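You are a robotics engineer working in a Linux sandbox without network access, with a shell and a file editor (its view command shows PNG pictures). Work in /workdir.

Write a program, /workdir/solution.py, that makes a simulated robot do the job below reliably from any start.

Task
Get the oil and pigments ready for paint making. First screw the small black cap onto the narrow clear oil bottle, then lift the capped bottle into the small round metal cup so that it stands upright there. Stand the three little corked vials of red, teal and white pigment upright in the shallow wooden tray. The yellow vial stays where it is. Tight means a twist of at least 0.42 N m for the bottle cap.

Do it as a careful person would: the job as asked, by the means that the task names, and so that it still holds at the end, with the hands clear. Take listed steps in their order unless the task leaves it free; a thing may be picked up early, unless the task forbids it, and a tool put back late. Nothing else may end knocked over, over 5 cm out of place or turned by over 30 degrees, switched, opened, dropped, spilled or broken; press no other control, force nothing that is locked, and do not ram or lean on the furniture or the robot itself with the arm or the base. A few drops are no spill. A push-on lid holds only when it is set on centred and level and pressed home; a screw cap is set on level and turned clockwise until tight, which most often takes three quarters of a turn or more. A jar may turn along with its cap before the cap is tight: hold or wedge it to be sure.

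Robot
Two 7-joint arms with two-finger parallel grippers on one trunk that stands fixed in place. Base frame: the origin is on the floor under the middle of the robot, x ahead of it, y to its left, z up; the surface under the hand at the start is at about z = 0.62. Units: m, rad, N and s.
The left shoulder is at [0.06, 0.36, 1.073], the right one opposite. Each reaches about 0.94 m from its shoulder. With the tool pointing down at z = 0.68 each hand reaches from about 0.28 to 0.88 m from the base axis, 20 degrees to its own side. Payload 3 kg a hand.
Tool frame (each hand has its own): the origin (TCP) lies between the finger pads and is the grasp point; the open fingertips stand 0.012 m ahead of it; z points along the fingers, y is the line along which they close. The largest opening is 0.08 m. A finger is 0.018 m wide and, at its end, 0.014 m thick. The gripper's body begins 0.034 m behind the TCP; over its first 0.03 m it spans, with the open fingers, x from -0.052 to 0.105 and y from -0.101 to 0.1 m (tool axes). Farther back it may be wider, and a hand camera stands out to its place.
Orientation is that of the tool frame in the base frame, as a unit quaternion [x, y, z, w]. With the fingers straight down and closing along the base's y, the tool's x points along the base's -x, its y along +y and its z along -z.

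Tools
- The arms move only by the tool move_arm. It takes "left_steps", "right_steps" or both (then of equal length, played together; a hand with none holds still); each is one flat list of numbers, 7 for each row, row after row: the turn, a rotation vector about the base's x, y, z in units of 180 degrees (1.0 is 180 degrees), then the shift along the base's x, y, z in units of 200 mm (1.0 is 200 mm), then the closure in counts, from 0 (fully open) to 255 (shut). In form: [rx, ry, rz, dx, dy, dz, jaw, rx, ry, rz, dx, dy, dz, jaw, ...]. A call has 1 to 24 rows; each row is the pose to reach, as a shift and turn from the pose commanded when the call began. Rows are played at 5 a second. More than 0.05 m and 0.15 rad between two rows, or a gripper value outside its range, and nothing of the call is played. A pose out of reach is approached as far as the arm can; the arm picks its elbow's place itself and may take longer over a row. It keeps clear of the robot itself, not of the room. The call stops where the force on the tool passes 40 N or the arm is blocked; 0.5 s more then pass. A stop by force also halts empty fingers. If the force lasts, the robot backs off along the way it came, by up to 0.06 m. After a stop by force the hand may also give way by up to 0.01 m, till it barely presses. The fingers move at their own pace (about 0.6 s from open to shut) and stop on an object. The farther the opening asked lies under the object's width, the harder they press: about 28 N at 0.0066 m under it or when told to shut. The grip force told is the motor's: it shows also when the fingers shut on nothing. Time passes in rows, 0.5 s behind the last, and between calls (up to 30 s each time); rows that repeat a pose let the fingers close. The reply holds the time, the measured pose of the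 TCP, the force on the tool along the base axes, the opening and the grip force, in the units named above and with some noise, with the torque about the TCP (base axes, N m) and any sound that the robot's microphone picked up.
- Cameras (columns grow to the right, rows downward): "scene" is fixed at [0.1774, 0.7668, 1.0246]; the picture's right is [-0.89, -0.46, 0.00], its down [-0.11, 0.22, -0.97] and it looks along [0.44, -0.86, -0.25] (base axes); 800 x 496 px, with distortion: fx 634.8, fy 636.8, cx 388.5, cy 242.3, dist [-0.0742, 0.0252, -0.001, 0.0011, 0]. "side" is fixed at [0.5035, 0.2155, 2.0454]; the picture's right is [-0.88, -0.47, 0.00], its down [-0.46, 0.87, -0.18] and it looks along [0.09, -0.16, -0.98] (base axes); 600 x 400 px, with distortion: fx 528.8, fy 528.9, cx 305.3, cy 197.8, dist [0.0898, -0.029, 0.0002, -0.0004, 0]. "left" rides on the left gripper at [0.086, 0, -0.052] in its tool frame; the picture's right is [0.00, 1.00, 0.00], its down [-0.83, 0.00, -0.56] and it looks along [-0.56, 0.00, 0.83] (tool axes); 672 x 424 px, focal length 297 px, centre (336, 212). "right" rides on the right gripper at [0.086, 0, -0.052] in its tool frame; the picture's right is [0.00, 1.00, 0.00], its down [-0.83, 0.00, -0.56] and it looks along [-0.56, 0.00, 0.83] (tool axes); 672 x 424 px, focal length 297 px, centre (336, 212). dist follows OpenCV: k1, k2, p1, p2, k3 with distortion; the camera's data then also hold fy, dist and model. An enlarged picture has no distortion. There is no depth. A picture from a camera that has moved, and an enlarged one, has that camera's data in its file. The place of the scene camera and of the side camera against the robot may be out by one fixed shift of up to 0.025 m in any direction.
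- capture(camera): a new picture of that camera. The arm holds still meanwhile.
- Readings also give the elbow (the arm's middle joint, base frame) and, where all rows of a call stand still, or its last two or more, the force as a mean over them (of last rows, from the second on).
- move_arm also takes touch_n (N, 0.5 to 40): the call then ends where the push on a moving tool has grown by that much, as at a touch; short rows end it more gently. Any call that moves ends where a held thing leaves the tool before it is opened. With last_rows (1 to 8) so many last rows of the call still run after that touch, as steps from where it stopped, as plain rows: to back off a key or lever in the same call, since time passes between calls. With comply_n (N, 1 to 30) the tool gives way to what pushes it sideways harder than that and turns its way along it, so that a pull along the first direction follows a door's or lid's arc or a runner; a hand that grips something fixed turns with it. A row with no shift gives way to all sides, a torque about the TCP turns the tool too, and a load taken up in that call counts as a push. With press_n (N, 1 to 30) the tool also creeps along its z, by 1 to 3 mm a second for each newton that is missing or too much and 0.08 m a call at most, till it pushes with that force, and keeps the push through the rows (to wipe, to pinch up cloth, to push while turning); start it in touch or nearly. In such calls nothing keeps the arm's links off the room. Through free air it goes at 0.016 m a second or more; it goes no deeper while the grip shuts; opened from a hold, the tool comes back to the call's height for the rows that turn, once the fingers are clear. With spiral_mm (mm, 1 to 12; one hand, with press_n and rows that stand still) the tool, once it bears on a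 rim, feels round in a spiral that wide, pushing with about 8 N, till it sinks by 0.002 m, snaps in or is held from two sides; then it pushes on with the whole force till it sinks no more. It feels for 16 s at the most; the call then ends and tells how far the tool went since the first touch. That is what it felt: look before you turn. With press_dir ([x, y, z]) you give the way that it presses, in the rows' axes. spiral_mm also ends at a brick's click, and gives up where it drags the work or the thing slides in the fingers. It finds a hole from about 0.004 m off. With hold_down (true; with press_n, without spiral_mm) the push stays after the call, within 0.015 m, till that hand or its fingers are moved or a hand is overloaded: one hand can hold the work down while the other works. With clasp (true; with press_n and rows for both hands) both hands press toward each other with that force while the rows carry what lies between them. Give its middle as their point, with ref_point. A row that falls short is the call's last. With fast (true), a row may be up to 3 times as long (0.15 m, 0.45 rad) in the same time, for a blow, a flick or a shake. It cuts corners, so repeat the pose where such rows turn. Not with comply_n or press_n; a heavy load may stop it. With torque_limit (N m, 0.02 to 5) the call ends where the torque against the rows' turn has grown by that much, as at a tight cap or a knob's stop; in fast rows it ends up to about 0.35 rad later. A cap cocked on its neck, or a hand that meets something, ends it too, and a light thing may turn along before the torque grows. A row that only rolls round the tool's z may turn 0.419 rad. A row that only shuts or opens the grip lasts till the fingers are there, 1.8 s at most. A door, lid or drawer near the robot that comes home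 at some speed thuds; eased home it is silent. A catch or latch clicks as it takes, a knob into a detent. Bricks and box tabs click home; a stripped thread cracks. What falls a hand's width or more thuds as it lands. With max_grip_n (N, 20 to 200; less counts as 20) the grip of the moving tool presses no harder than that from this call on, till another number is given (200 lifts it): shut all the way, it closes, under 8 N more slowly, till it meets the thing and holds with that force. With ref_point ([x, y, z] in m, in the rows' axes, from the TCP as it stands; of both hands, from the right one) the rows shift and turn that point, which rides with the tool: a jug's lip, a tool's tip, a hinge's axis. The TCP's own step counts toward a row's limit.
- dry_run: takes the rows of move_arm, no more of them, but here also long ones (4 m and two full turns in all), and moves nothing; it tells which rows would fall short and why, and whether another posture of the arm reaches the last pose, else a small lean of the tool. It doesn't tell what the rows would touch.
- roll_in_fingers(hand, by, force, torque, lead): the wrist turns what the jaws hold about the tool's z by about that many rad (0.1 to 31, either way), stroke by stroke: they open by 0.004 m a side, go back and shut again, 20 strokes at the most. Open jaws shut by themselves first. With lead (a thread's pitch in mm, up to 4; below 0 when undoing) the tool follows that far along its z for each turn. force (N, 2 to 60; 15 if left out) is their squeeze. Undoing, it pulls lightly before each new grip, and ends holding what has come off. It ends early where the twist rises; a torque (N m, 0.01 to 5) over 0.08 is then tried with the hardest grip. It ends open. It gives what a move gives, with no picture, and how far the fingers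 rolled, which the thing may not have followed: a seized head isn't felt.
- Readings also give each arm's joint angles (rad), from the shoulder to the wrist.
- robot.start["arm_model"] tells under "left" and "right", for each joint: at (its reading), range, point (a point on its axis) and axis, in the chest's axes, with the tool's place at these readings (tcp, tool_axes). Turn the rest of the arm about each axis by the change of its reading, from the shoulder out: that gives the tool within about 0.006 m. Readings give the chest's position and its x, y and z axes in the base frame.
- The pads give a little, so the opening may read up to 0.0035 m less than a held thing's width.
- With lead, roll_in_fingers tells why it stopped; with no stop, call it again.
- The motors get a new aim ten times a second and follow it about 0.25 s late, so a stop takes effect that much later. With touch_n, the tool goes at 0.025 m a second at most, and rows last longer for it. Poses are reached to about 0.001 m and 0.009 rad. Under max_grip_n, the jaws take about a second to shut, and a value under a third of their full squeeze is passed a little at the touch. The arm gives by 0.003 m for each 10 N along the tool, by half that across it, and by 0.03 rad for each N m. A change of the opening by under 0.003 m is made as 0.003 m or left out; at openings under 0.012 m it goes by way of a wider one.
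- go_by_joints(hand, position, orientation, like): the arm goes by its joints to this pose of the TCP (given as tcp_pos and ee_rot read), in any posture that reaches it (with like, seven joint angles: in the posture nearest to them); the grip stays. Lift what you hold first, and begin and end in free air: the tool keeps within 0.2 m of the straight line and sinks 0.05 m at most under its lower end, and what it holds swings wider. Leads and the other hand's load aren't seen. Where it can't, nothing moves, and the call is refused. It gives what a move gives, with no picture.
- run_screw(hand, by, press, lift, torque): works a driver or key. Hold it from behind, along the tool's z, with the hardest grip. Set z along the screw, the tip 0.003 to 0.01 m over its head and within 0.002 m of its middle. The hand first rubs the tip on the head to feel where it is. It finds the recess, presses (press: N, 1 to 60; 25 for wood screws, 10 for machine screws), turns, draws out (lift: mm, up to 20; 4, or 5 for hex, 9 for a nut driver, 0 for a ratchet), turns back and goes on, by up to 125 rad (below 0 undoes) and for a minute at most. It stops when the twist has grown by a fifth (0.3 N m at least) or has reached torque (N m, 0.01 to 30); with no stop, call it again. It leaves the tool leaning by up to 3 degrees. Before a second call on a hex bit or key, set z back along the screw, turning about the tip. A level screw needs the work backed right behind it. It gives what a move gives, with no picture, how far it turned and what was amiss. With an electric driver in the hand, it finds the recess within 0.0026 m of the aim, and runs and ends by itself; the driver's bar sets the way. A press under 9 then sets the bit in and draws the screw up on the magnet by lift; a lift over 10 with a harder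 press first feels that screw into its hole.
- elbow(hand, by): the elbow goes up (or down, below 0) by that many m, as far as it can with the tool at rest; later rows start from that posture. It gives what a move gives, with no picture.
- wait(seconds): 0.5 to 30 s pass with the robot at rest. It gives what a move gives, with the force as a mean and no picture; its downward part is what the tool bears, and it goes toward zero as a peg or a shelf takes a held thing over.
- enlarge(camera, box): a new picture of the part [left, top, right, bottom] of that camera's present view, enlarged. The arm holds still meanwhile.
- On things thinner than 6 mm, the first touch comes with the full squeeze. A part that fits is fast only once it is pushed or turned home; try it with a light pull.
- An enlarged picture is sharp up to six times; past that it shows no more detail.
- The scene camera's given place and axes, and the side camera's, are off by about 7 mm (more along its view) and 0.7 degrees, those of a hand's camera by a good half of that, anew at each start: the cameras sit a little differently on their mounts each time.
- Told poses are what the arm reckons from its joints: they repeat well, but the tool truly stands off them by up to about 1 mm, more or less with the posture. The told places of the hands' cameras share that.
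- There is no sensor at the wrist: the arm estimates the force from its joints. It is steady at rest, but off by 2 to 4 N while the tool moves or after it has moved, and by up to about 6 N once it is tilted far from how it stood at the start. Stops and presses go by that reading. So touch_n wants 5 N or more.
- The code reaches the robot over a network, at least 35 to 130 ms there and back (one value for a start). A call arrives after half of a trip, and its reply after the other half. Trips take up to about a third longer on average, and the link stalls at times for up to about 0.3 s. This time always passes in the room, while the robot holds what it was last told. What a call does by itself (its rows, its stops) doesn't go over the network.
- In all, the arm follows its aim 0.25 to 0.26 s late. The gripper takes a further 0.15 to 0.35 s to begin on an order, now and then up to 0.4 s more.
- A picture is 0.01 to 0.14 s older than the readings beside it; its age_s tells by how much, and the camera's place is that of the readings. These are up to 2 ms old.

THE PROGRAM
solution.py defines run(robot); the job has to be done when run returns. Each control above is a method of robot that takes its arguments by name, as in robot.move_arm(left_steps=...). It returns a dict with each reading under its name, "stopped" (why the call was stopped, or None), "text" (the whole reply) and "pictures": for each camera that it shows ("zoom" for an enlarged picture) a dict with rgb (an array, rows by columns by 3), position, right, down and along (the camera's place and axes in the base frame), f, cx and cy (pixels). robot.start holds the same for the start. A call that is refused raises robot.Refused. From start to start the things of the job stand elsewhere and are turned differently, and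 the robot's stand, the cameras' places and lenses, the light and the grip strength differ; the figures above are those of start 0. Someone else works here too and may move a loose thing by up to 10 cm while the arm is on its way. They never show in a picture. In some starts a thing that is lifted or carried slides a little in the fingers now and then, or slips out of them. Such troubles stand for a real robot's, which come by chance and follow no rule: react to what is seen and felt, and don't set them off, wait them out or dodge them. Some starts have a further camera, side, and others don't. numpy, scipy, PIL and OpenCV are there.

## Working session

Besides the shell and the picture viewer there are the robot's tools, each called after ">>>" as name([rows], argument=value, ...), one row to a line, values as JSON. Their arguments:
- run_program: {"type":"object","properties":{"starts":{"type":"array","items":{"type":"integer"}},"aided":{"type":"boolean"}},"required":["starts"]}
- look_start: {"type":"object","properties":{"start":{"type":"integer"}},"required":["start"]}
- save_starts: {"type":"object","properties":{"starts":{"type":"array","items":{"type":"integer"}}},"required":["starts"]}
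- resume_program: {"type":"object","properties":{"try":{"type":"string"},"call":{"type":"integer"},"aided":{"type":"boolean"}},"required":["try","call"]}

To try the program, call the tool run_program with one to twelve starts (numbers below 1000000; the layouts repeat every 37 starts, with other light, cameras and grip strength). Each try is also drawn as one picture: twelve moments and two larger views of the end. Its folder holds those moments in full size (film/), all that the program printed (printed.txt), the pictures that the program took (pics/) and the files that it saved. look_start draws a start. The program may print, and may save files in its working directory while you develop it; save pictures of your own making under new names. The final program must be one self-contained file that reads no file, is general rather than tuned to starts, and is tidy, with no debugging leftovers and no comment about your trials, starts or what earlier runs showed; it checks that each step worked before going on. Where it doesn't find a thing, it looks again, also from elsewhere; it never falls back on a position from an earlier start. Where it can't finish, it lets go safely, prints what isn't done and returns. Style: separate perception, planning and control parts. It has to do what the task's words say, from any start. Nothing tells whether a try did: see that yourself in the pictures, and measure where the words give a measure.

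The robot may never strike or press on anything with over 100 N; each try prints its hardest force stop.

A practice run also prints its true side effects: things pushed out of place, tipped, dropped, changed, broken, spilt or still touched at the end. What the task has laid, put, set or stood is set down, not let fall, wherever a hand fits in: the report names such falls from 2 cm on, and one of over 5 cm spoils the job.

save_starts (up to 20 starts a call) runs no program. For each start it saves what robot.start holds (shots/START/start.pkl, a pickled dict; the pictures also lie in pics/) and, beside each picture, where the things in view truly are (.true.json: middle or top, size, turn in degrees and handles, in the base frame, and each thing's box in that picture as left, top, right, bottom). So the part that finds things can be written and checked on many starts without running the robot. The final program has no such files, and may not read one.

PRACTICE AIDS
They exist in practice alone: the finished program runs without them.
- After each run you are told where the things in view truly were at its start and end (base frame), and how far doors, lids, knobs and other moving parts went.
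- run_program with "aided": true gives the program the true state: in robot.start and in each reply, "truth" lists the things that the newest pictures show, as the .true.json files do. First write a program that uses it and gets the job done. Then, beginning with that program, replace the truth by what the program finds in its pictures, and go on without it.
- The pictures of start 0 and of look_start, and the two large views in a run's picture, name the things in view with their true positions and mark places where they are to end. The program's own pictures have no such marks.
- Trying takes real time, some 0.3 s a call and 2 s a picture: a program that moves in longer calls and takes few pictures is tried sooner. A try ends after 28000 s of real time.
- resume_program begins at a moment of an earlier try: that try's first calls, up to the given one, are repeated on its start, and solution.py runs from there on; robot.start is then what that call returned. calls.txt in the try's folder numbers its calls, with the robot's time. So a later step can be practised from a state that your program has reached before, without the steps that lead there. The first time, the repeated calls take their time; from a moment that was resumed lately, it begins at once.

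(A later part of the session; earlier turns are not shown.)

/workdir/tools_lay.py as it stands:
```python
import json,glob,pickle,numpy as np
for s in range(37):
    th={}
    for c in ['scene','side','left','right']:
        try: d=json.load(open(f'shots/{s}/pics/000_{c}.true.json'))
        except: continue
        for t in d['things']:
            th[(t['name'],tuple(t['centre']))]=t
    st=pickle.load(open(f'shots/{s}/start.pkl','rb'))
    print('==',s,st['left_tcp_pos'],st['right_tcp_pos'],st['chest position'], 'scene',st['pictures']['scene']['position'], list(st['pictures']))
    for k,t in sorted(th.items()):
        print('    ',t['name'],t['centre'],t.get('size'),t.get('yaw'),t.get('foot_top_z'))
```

View /workdir/pics/m_left0.png

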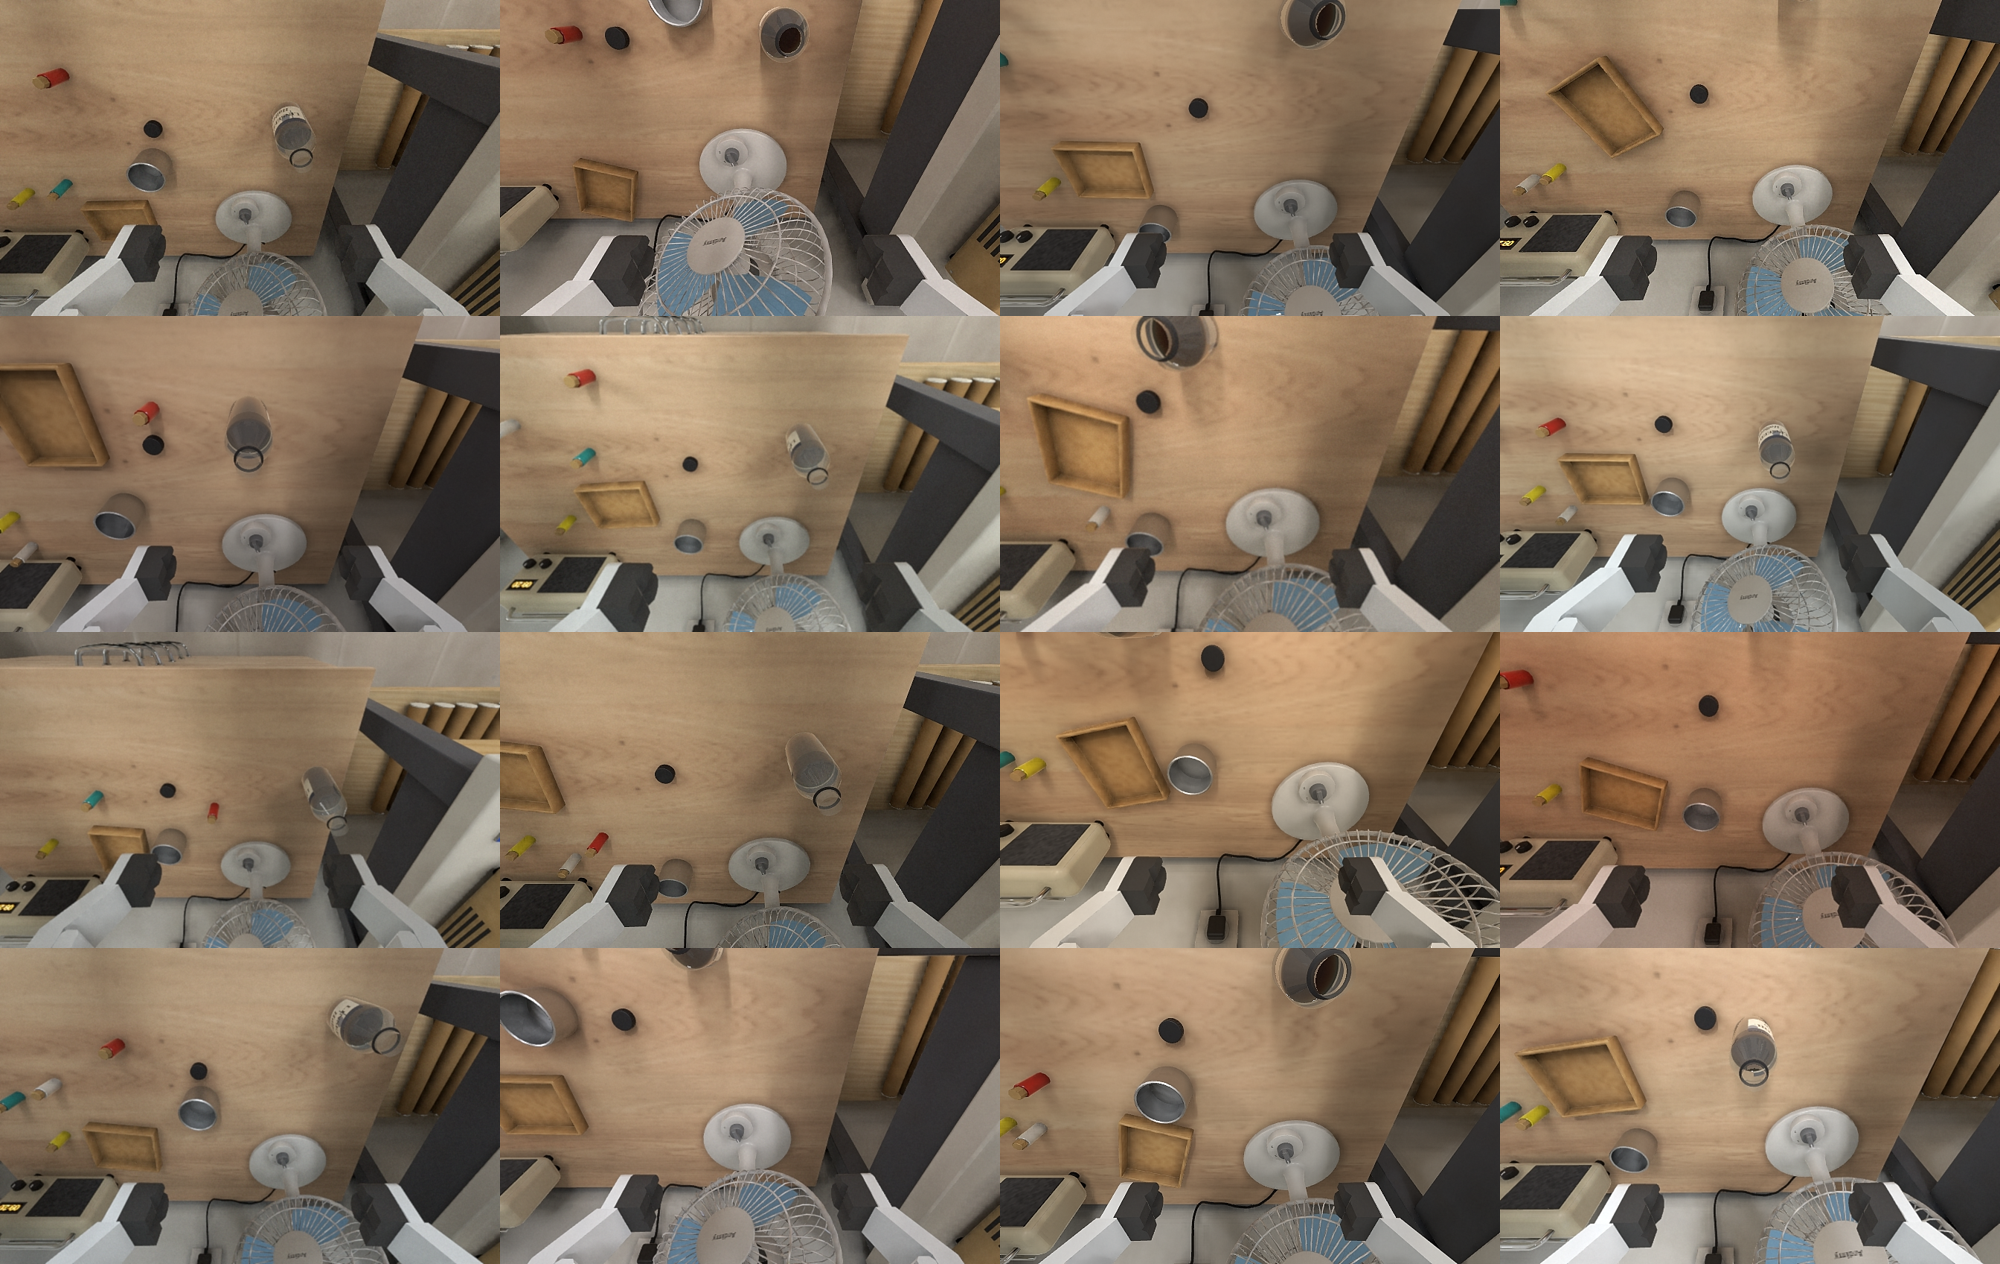

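View /workdir/pics/m_right0.png

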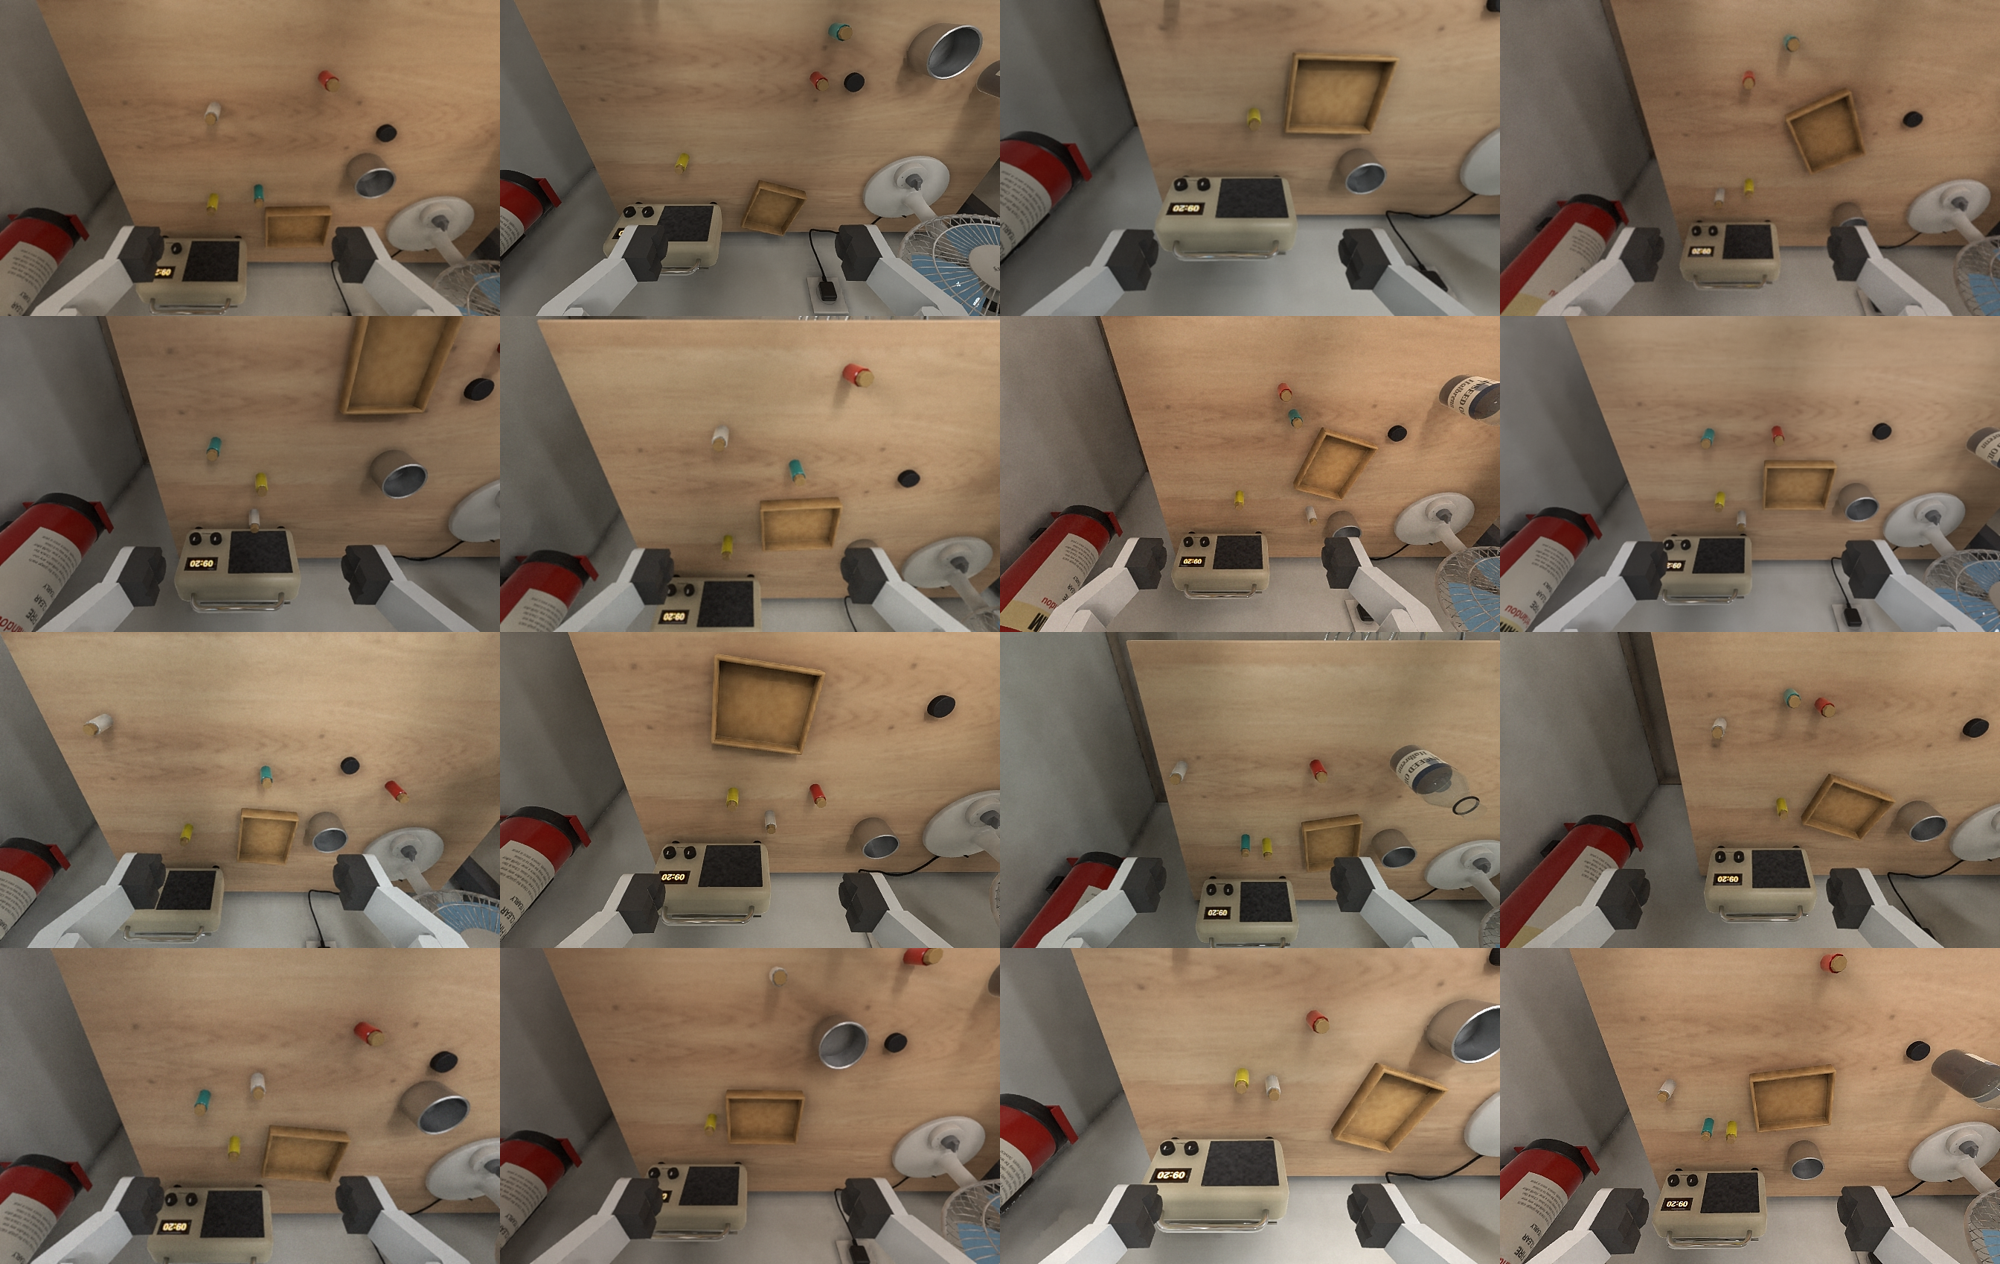

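View /workdir/pics/m_scene0.png

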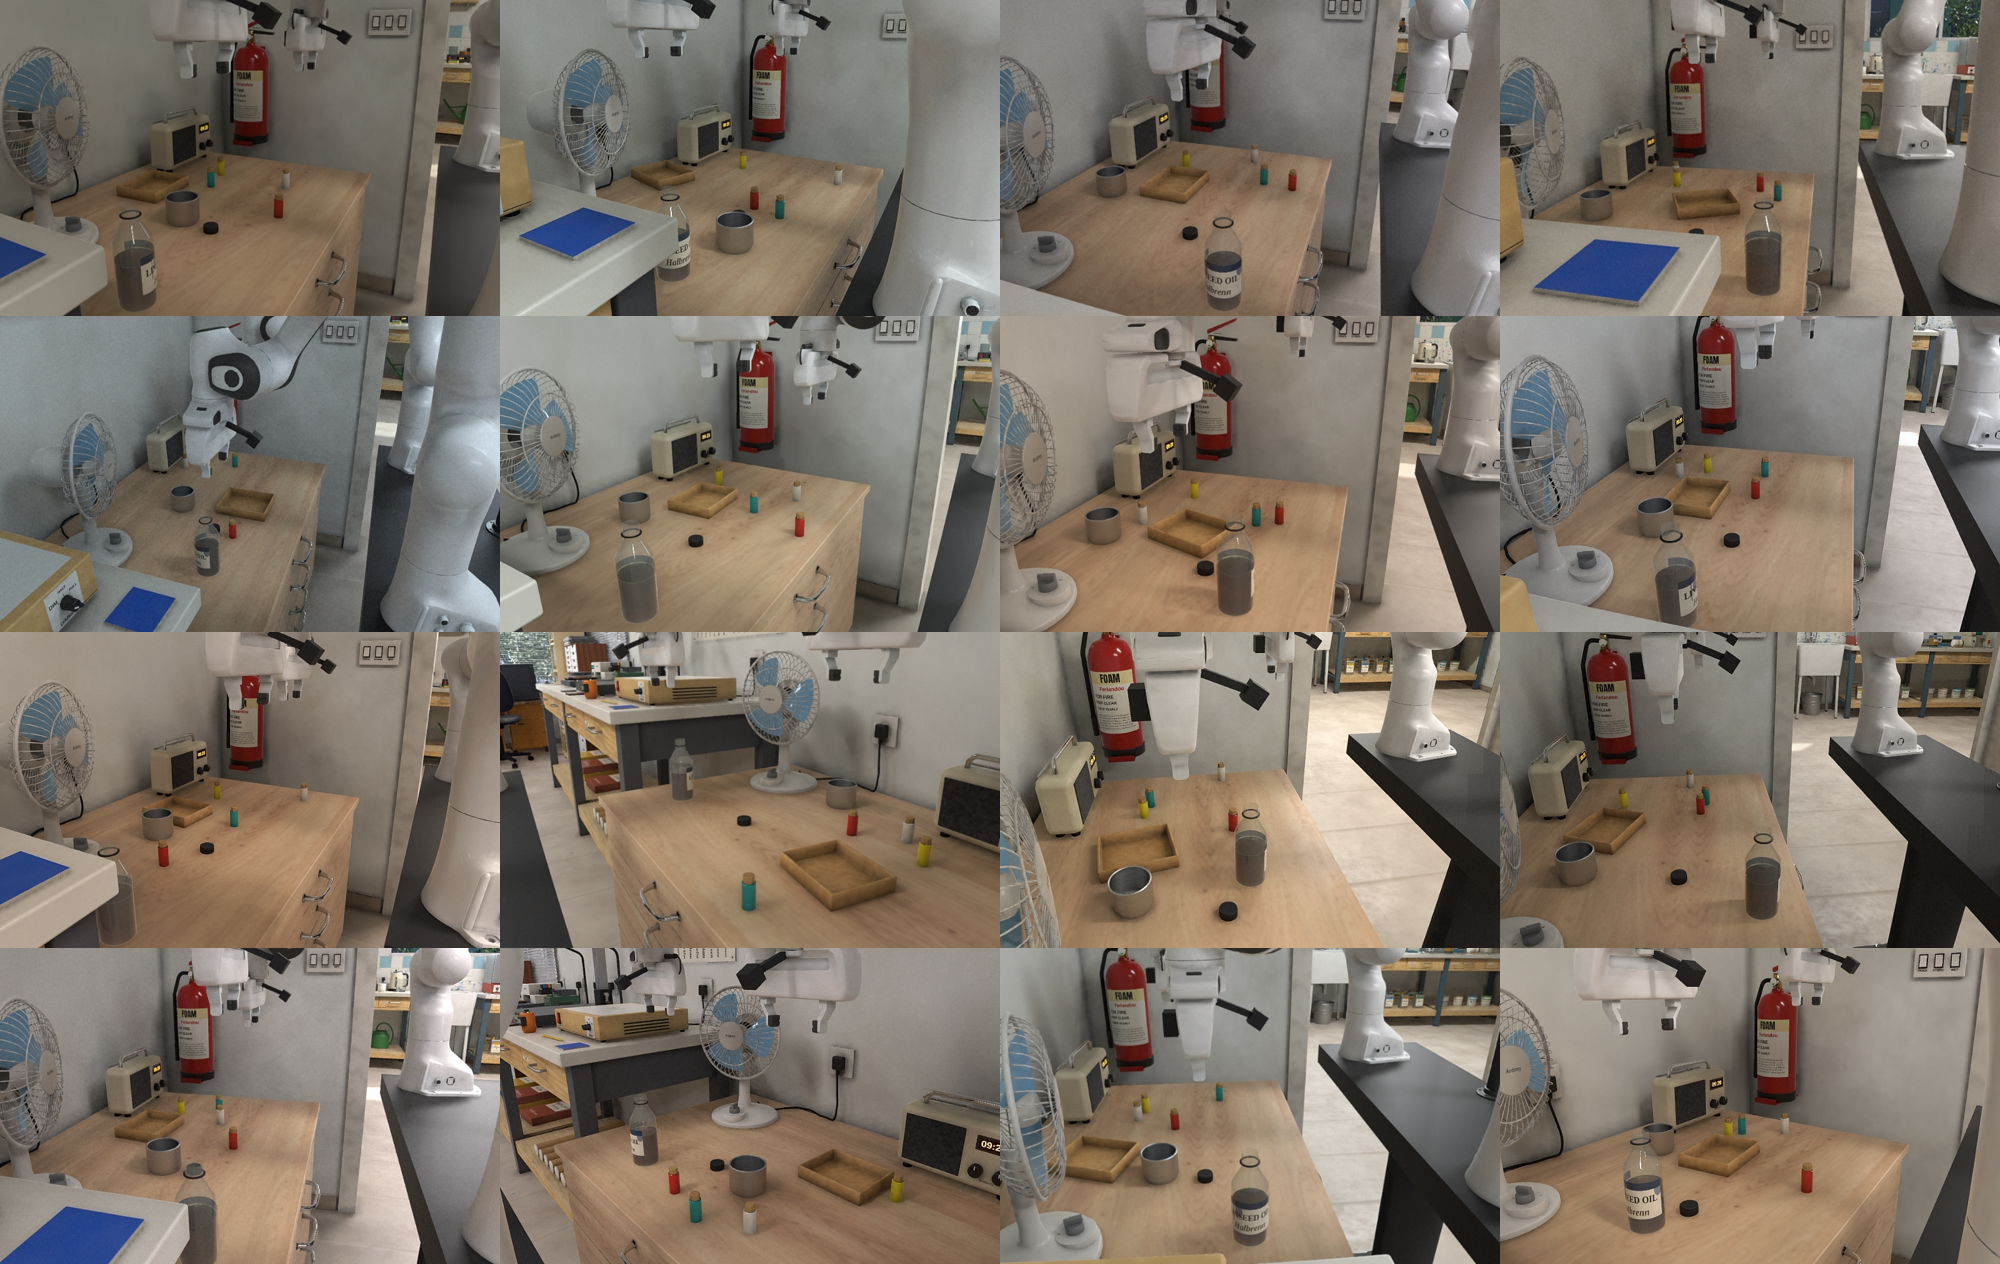

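```bash
cd /workdir; cat > solution.py <<'E'
import numpy as np, os, sys, pickle
def proj(p,P):
    d=np.array(P)-p['position']
    return p['cx']+p['f']*d@p['right']/(d@p['along']), p['cy']+p['f']*d@p['down']/(d@p['along'])
def run(robot):
    s=robot.start
    print(os.getcwd(), os.listdir('.'), sys.version, os.path.exists('/workdir/tools_lay.py'), os.cpu_count())
    print([k for k in s], [m for m in dir(robot) if not m.startswith('_')])
    print(s['truth'])
    p=s['pictures']['scene']
    for P,h in [([0.554,-0.032,0.704],75),([0.785,0.011,0.65],55),([0.61,0.06,0.628],40),([0.567,-0.21,0.648],40),([0.792,-0.136,0.635],80),(np.array(s['left_tcp_pos'])+[0,0,0.05],160)]:
        u,v=proj(p,P)
        box=[int(max(0,u-1.5*h)),int(max(0,v-h)),int(min(800,u+1.5*h)),int(min(496,v+h))]
        r=robot.enlarge(camera='scene',box=box)
        print(box,r['text'],{k:(v if k!='rgb' else v.shape) for k,v in r['pictures']['zoom'].items()})
    r=robot.capture(camera='left'); print(r['text'],list(r))
    r=robot.move_arm(left_steps=[0,0,0,-0.1,0,0,0, 0,0,0,-0.2,0,0,0]); print(r['text'],list(r),list(r['pictures']))
    r=robot.dry_run(left_steps=[0,0,0,2.0,0,0,0, 0,0,0,2.0,-1,0,0]); print(r['text'],list(r))
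    r=robot.dry_run(left_steps=[0,0,0,0.5,0,0,0]); print(r['text'],list(r))
    r=robot.wait(seconds=0.5); print(r['text'],list(r))
    r=robot.go_by_joints(hand='left',position=[0.55,0.2,0.95],orientation=[0.7071,0.7071,0,0]); print(r['text'],list(r))
    r=robot.capture(camera='scene')
E
```

```text
(no output)
```

>>> run_program(starts=[10], aided=true)

```text
start 10: the program ran to its end; ended at 6 s after 13 calls; force stops 0; side effects: none; picture: runs/003_start10/film.png
truly, at the start (base frame, m): linseed oil bottle middle [0.554, -0.032, 0.704], turned -37.0 degrees; medium cup middle [0.785, 0.011, 0.65], turned -111.0 degrees; pigment vial middle [0.567, -0.21, 0.648], turned -145.0 degrees; vial tray middle [0.792, -0.136, 0.635], turned 11.0 degrees; pigment vial middle [0.777, -0.354, 0.648], turned 40.0 degrees; pigment vial middle [0.57, -0.481, 0.648], turned 58.0 degrees; desk fan vanes middle [0.855, 0.257, 0.885], turned to 0.0 degrees (shut 0.0, open 180.0); bottle cap middle [0.61, 0.06, 0.628], turned 0.0 degrees; desk fan middle [0.895, 0.272, 0.819], turned -70.0 degrees; desk fan speed dial middle [0.829, 0.248, 0.667], turned to 0.0 degrees (shut 0.0, open 120.0); desk fan plug middle [1.078, 0.05, 0.8], turned -90.0 degrees
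truly, at the end (base frame, m): linseed oil bottle middle [0.554, -0.032, 0.704], turned -37.0 degrees; medium cup middle [0.785, 0.011, 0.65], turned -111.0 degrees; pigment vial middle [0.567, -0.21, 0.648], turned -145.0 degrees; vial tray middle [0.792, -0.136, 0.635], turned 11.0 degrees; pigment vial middle [0.777, -0.354, 0.648], turned 40.0 degrees; pigment vial middle [0.57, -0.481, 0.648], turned 58.0 degrees; desk fan vanes middle [0.855, 0.257, 0.885], turned to 0.0 degrees (shut 0.0, open 180.0); bottle cap middle [0.61, 0.06, 0.628], turned 0.0 degrees; desk fan speed dial middle [0.829, 0.248, 0.667], turned to 0.0 degrees (shut 0.0, open 120.0); desk fan middle [0.895, 0.272, 0.819], turned -70.0 degrees
truly, parts that move: desk fan vanes turns from 0 (shut) to 180 (open) degrees: 0 at the start, 0 to 0 on the way, 0 at the end; desk fan speed dial turns from 0 (shut) to 120 (open) degrees: 0 at the start, 0 to 0 on the way, 0 at the end
 is stretched; short by 0.207 m and 0.0 rad; no clear posture reaches the last pose from here) ['stopped', 'text', 'left hand would fall short', 'truth', 'pictures']
every row is in reach ['stopped', 'text', 'every row is in reach', 'truth', 'pictures']
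t: 3.0
left_tcp_pos: [0.6297, 0.1158, 0.962]
left_ee_rot: [0.002, 1.0, 0.0, 0.0]
left_force: [1.3, 0.5, 0.8]
left_mean force: [1.26, 0.53, 0.74]
left_ft_torque: [0.0, -0.01, -0.03]
left_opening: 0.08
left_gripper_force: 0.2
left_joint angles: [0.312, 0.332, 0.099, 1.916, -0.042, 0.894, 0.429]
left_elbow: [0.229, 0.2971, 1.3449]
right_tcp_pos: [0.444, -0.3437, 0.9664]
right_ee_rot: [0.001, 1.0, 0.001, 0.002]
right_force: [-0.6, -1.3, -0.3]
right_mean force: [-0.51, -1.26, -0.31]
right_ft_torque: [0.03, -0.19, -0.01]
right_opening: 0.08
right_gripper_force: 0.1
right_joint angles: [-0.005, -0.335, 0.051, 2.73, 0.026, 0.745, 0.024]
right_elbow: [0.034, -0.3559, 1.3991]
chest position: [-0.0002, -0.0001, 1.0731]
chest axes: [[1.0, 0.0, 0.0], [0.0, 1.0, 0.0], [0.0, 0.0, 1.0]] ['stopped', 'text', 't', 'left_tcp_pos', 'left_ee_rot', 'left_force', 'left_mean force', 'left_ft_torque', 'left_opening', 'left_gripper_force', 'left_joint angles', 'left_elbow', 'right_tcp_pos', 'right_ee_rot', 'right_force', 'right_mean force', 'right_ft_torque', 'right_opening', 'right_gripper_force', 'right_joint angles', 'right_elbow', 'chest position', 'chest axes', 'truth', 'pictures']
t: 6.1
left_tcp_pos: [0.5504, 0.1998, 0.9498]
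left_ee_rot: [0.707, 0.707, -0.002, 0.0]
left_force: [0.5, 0.6, 1.5]
left_ft_torque: [0.1, -0.12, 0.23]
left_opening: 0.08
left_gripper_force: 0.0
left_joint angles: [0.089, 0.079, 0.227, 2.314, -0.019, 0.754, -1.243]
left_elbow: [0.1632, 0.332, 1.3819]
right_tcp_pos: [0.444, -0.3438, 0.9664]
right_ee_rot: [0.001, 1.0, 0.001, 0.002]
right_force: [0.1, -1.4, -0.1]
right_ft_torque: [-0.01, 0.01, 0.0]
right_opening: 0.08
right_gripper_force: 0.1
right_joint angles: [-0.005, -0.335, 0.051, 2.73, 0.026, 0.745, 0.024]
right_elbow: [0.034, -0.3559, 1.3991]
chest position: [-0.0002, -0.0001, 1.0731]
chest axes: [[1.0, 0.0, 0.0], [0.0, 1.0, 0.0], [0.0, 0.0, 1.0]] ['stopped', 'text', 't', 'left_tcp_pos', 'left_ee_rot', 'left_force', 'left_ft_torque', 'left_opening', 'left_gripper_force', 'left_joint angles', 'left_elbow', 'right_tcp_pos', 'right_ee_rot', 'right_force', 'right_ft_torque', 'right_opening', 'right_gripper_force', 'right_joint angles', 'right_elbow', 'chest position', 'chest axes', 'truth', 'pictures']
```

```bash
cd /workdir/runs/003_start10; ls . pics film; cat calls.txt; grep -v -E '^(left|right|chest)_?' printed.txt | cut -c1-900
```

```text
.:
calls.txt
film
film.png
pics
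printed.txt
solution.py

film:
00_0s.png
01_0s.png
02_6s.png
03_6s.png
04_6s.png
05_6s.png
06_6s.png
07_6s.png
08_6s.png
09_6s.png
10_6s.png
11_6s.png

pics:
000_left.json
000_left.png
000_right.json
000_right.png
000_scene.json
000_scene.png
000_side.json
000_side.png
001_zoom.json
001_zoom.png
002_zoom.json
002_zoom.png
003_zoom.json
003_zoom.png
004_zoom.json
004_zoom.png
005_zoom.json
005_zoom.png
006_zoom.json
006_zoom.png
007_left.json
007_left.png
014_scene.json
014_scene.png
1 0.1 s enlarge
2 0.2 s enlarge
3 0.3 s enlarge
4 0.3 s enlarge
5 0.4 s enlarge
6 0.5 s enlarge
7 0.6 s capture
8 1.8 s move_arm
9 1.8 s dry_run
10 1.9 s dry_run
11 3.0 s wait
12 6.1 s go_by_joints
13 6.2 s capture
/workdir/runs/003_start10 ['.link', 'solution.py', 'printed.txt', 'pics'] 3.13.15 (main, Aug  5 2026, 12:25:43) [GCC 15.3.0] True 2
['stopped', 'text', 't', 'left_tcp_pos', 'left_ee_rot', 'left_force', 'left_ft_torque', 'left_opening', 'left_gripper_force', 'left_joint angles', 'left_elbow', 'right_tcp_pos', 'right_ee_rot', 'right_force', 'right_ft_torque', 'right_opening', 'right_gripper_force', 'right_joint angles', 'right_elbow', 'chest position', 'chest axes', 'truth', 'pictures', 'arm_model'] ['Refused', 'start']
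[{'name': 'linseed oil bottle', 'centre': [0.554, -0.032, 0.704], 'size': [0.064, 0.064, 0.168], 'yaw': -37.0, 'tilt': 0, 'foot_top_z': [0.62, 0.788]}, {'name': 'medium cup', 'centre': [0.785, 0.011, 0.65], 'size': [0.08, 0.08, 0.06], 'yaw': -111.0, 'tilt': 0, 'foot_top_z': [0.62, 0.68]}, {'name': 'pigment vial', 'centre': [0.567, -0.21, 0.648], 'size': [0.024, 0.023, 0.057], 'yaw': -145.0, 'tilt': 0, 'foot_top_z': [0.62, 0.677]}, {'name': 'vial tray', 'centre': [0.792, -0.136, 0.635], 'size': [0.165, 0.135, 0.03], 'yaw': 11.0, 'tilt': 0, 'foot_top_z': [0.62, 0.65]}, {'name': 'pigment vial', 'centre': [0.777, -0.354, 0.648], 'size': [0.024, 0.023, 0.057], 'yaw': 40.0, 'tilt': 0, 'foot_top_z': [0.62, 0.677]}, {'name': 'pigment vial', 'centre': [0.57, -0.481, 0.648], 'size': [0.024, 0.023, 0.057], 'yaw': 58.0, 'tilt': 0, 'foot_top_z': [0.62, 0.677]}, {'name': 'desk fan vanes', 'centre': [0
[283, 265, 508, 415] 3.30 times; it has an f, cx and cy of its own {'position': array([0.6517, 0.5547, 1.1492]), 'right': array([-0.9888,  0.1495,  0.    ]), 'down': array([ 0.0689,  0.4559, -0.8874]), 'along': array([-0.1327, -0.8774, -0.461 ]), 'f': 1957.1, 'cx': 376.9, 'cy': -74.7, 'age_s': 0.089, 'rgb': (499, 800, 3)}
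[122, 363, 287, 473] 4.33 times; it has an f, cx and cy of its own {'position': array([0.6517, 0.5547, 1.1492]), 'right': array([-0.9888,  0.1495,  0.    ]), 'down': array([ 0.0689,  0.4559, -0.8874]), 'along': array([-0.1327, -0.8774, -0.461 ]), 'f': 2570.1, 'cx': 1214.6, 'cy': -525.0, 'age_s': 0.103, 'rgb': (499, 800, 3)}
[299, 406, 419, 486] 6.05 times; it has an f, cx and cy of its own {'position': array([0.6517, 0.5547, 1.1492]), 'right': array([-0.9888,  0.1495,  0.    ]), 'down': array([ 0.0689,  0.4559, -0.8874]), 'along': array([-0.1327, -0.8774, -0.461 ]), 'f': 3590.2, 'cx': 582.1, 'cy': -994.3, 'age_s': 0.069, 'rgb': (499, 800, 3)}
[308, 260, 428, 340] 6.22 times; it has an f, cx and cy of its own {'position': array([0.6517, 0.5547, 1.1492]), 'right': array([-0.9888,  0.1495,  0.    ]), 'down': array([ 0.0689,  0.4559, -0.8874]), 'along': array([-0.1327, -0.8774, -0.461 ]), 'f': 3690.1, 'cx': 528.1, 'cy': -109.7, 'age_s': 0.092, 'rgb': (499, 800, 3)}
[94, 270, 334, 430] 3.03 times; it has an f, cx and cy of its own {'position': array([0.6517, 0.5547, 1.1492]), 'right': array([-0.9888,  0.1495,  0.    ]), 'down': array([ 0.0689,  0.4559, -0.8874]), 'along': array([-0.1327, -0.8774, -0.461 ]), 'f': 1798.8, 'cx': 941.3, 'cy': -84.0, 'age_s': 0.038, 'rgb': (499, 800, 3)}
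[37, 0, 517, 299] 1.62 times; it has an f, cx and cy of its own {'position': array([0.6517, 0.5547, 1.1492]), 'right': array([-0.9888,  0.1495,  0.    ]), 'down': array([ 0.0689,  0.4559, -0.8874]), 'along': array([-0.1327, -0.8774, -0.461 ]), 'f': 959.8, 'cx': 589.3, 'cy': 404.5, 'age_s': 0.072, 'rgb': (499, 800, 3)}
taken ['stopped', 'text', 'taken', 'truth', 'pictures']
t: 1.8
every row is in reach ['stopped', 'text', 'every row is in reach', 'truth', 'pictures']
t: 3.0
t: 6.1
```

```bash
cd /workdir; cat > mont.py <<'E'
import sys
from PIL import Image, ImageDraw
def mont(files,out,cols=3,w=660):
    ims=[Image.open(f).convert('RGB') for f in files]
    ims=[i.resize((w,int(i.height*w/i.width)),Image.LANCZOS) for i in ims]
    h=max(i.height for i in ims); rows=(len(ims)+cols-1)//cols
    W=Image.new('RGB',(w*cols,h*rows))
    for k,i in enumerate(ims):
        ImageDraw.Draw(i).text((3,3),'/'.join(files[k].split('/')[-3:]).replace('/pics/',' '),fill=(255,255,0))
        W.paste(i,((k%cols)*w,(k//cols)*h))
    W.save(out)
if __name__=='__main__':
    mont(sys.argv[4:],sys.argv[1],int(sys.argv[2]),int(sys.argv[3]))
E
python3 mont.py pics/m.png 3 660 runs/003_start10/pics/00[1-6]_zoom.png; grep -E '^(left hand|taken)' runs/003_start10/printed.txt
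```

```text
taken ['stopped', 'text', 'taken', 'truth', 'pictures']
left hand would fall short: row 1, 2 (row 1: the arm is stretched; short by 0.207 m and 0.0 rad; no clear posture reaches the last pose from here) ['stopped', 'text', 'left hand would fall short', 'truth', 'pictures']
```

View /workdir/pics/m.png

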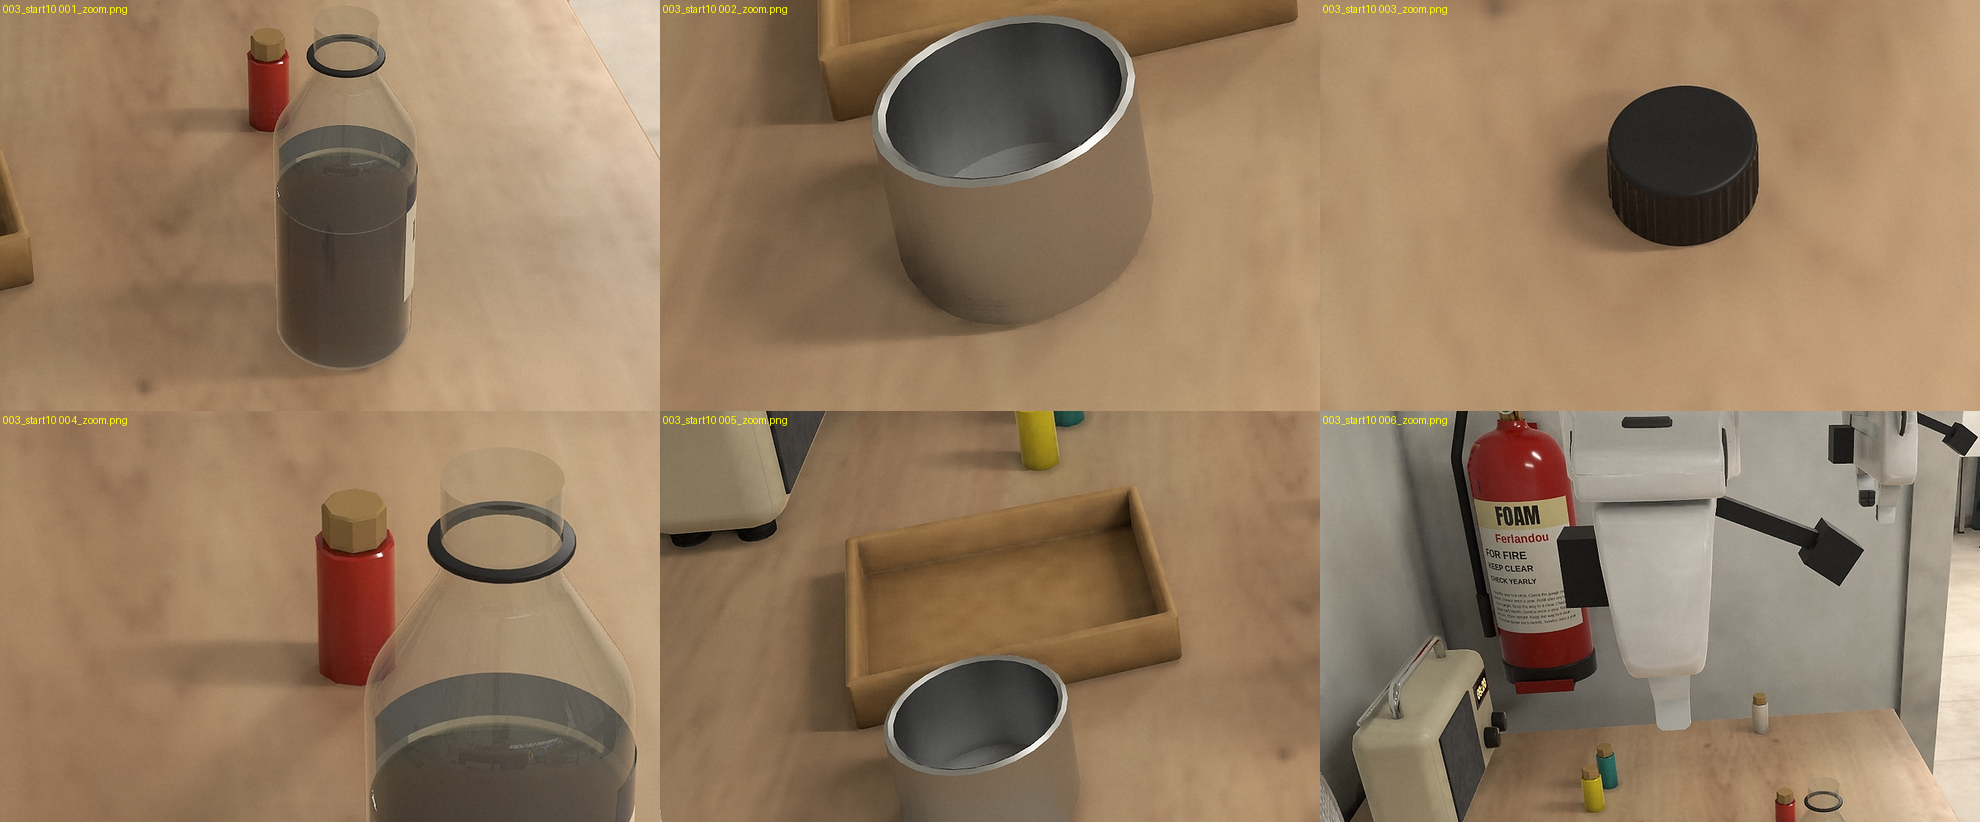

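```bash
mkdir -p /workdir/dev; cd /workdir
cat > dev/kin.py <<'E'
import numpy as np
from scipy.spatial.transform import Rotation as Rot
def skew(a): return np.array([[0,-a[2],a[1]],[a[2],0,-a[0]],[-a[1],a[0],0]])
class Arm:
    def __init__(s,start,hand):
        m=start['arm_model'][hand]; c=np.array(start['chest position'])
        s.at=np.array(m['at']); s.lim=np.array(m['range']); s.pt=np.array(m['point'])+c
        s.ax=np.array(m['axis']); s.ax/=np.linalg.norm(s.ax,axis=1)[:,None]
        s.tcp=np.array(m['tcp'])+c; s.R=Rot.from_matrix(np.array(m['tool_axes']).T).as_matrix()
        s.K=np.array([skew(a) for a in s.ax]); s.K2=s.K@s.K
    def frames(s,q):
        q=np.atleast_2d(q); n=len(q); R=np.tile(np.eye(3),(n,1,1)); t=np.zeros((n,3)); Rs=[];ts=[]
        for j in range(7):
            d=(q[:,j]-s.at[j])[:,None,None]
            Rj=np.eye(3)+np.sin(d)*s.K[j]+(1-np.cos(d))*s.K2[j]
            Rn=R@Rj; t=t+R@s.pt[j]-Rn@s.pt[j]; R=Rn; Rs.append(R); ts.append(t)
        return np.stack(Rs,1),np.stack(ts,1)
    def fk(s,q):
        Rs,ts=s.frames(q); p=Rs[:,6]@s.tcp+ts[:,6]; R=Rs[:,6]@s.R
        ax=np.einsum('njab,jb->nja',Rs,s.ax); pt=np.einsum('njab,jb->nja',Rs,s.pt)+ts
        J=np.concatenate([np.cross(ax,p[:,None]-pt),ax],2).transpose(0,2,1)
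        return p,R,J
def tool_rot(az,tilt,flip=False):
    """tool leaning outward by tilt toward azimuth az; camera on the low side unless flip"""
    R=Rot.from_euler('z',az).as_matrix()@Rot.from_euler('y',-tilt).as_matrix()@np.diag([-1.,1,-1])
    return R@np.diag([-1.,-1,1]) if flip else R
E
cat > dev/bot.py <<'E'
import numpy as np
from scipy.spatial.transform import Rotation as Rot
class Bot:
    def __init__(s,robot):
        s.r=robot; s.last=robot.start; s.jaw={'left':0,'right':0}
        s.cmd={h:s.pose(h) for h in('left','right')}
    def pose(s,h): return np.array(s.last[h+'_tcp_pos']),Rot.from_quat(s.last[h+'_ee_rot']).as_matrix()
    def q(s,h): return np.array(s.last[h+'_joint angles'])
    def rows(s,h,p,R,step=0.04,ast=0.12,jaw=None):
        p0,R0=s.cmd[h]; rv=Rot.from_matrix(R@R0.T).as_rotvec(); d=np.array(p)-p0
        n=max(1,int(np.ceil(max(np.linalg.norm(d)/step,np.linalg.norm(rv)/ast))))
        return rv,d,n
    def move(s,h,p,R=None,step=0.04,ast=0.12,jaw=None,log=None,chunk=24,**kw):
        if R is None: R=s.cmd[h][1]
        if jaw is not None: s.jaw[h]=jaw
        rv,d,n=s.rows(h,p,R,step,ast); done=0
        while done<n:
            k=min(chunk,n-done); rows=[]
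            for i in range(1,k+1): rows+=list(rv*i/n/np.pi)+list(d*i/n/0.2)+[s.jaw[h]]
            s.last=s.r.move_arm(**{h+'_steps':[float(x) for x in rows]},**kw); done+=k
            p0,R0=s.cmd[h]; s.cmd[h]=(p0+d*k/n,Rot.from_rotvec(rv*k/n).as_matrix()@R0)
            if log is not None: log.append((h,s.q(h),s.pose(h),s.cmd[h]))
            if s.last['stopped']:
                print('stopped',s.last['stopped']); s.cmd[h]=s.pose(h); break
        return s.last
    def goj(s,h,p,R,like=None):
        kw={} if like is None else {'like':[float(x) for x in like]}
        s.last=s.r.go_by_joints(hand=h,position=[float(x) for x in p],orientation=[float(x) for x in Rot.from_matrix(R).as_quat()],**kw)
        s.cmd[h]=(np.array(p,float),R); return s.last
    def dry(s,h,p,R):
        rv,d,n=s.rows(h,p,R)
        return s.r.dry_run(**{h+'_steps':[float(x) for x in list(rv/np.pi)+list(d/0.2)+[0]]})['text']
    def show(s,h,tag=''):
        L=s.last; print(tag,h,'t',L['t'],'p',L[h+'_tcp_pos'],'F',L[h+'_force'],'T',L[h+'_ft_torque'],'op',L[h+'_opening'],'gf',L[h+'_gripper_force'],'q',L[h+'_joint angles'],L['stopped'] or '',
            [l for l in L['text'].split('\n') if not l.startswith(('left_','right_','chest','t:'))] or '')
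E
cat > solution.py <<'E'
import sys; sys.path.insert(0,'/workdir/dev')
import numpy as np, pickle
from kin import *; from bot import *
np.set_printoptions(precision=3,suppress=True,linewidth=200)
def run(robot):
    b=Bot(robot); log=[]; D=np.radians
    sh={'left':np.array([0.06,0.36]),'right':np.array([0.06,-0.36])}
    b.move('left',[0.4,0.4,1.05],tool_rot(0,0),log=log,chunk=3)
    h='right'
    for flip in (False,True):
      for z in (0.665,0.80):
        for tilt in (0,20,35,50,60):
            az=D(20); 
            if tilt==0 and z==0.665:
                b.goj(h,[0.55,-0.2,0.95],tool_rot(az,0,flip)); b.show(h,'goj')
            t=b.dry(h,[*(sh[h]+1.0*np.array([np.cos(az),np.sin(az)])),z],tool_rot(az,D(tilt),flip))
            print(flip,z,tilt,t[25:])
    b.goj(h,[0.55,-0.2,0.95],tool_rot(0,0)); b.show(h,'goj')
    for p,az,tilt in [([0.4,-0.4,0.9],0,0),([0.6,0.1,0.9],0,0),([0.6,0.1,0.9],60,0),([0.8,-0.1,0.88],20,45),([0.88,-0.05,0.88],20,50),([0.5,-0.3,0.9],60,45),([0.4,-0.3,0.9],-60,45),([0.4,-0.3,0.9],0,45),([0.5,-0.1,0.9],90,45),([0.45,0.1,0.9],90,90),([0.45,0.1,0.9],60,90)]:
        b.move(h,p,tool_rot(D(az),D(tilt)),log=log,chunk=2); b.show(h,str((p,az,tilt)))
    robot.capture(camera='scene'); robot.capture(camera='side')
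    pickle.dump((log,{k:v for k,v in robot.start.items() if k!='pictures'}),open('log.pkl','wb'))
E
```

```text
(no output)
```

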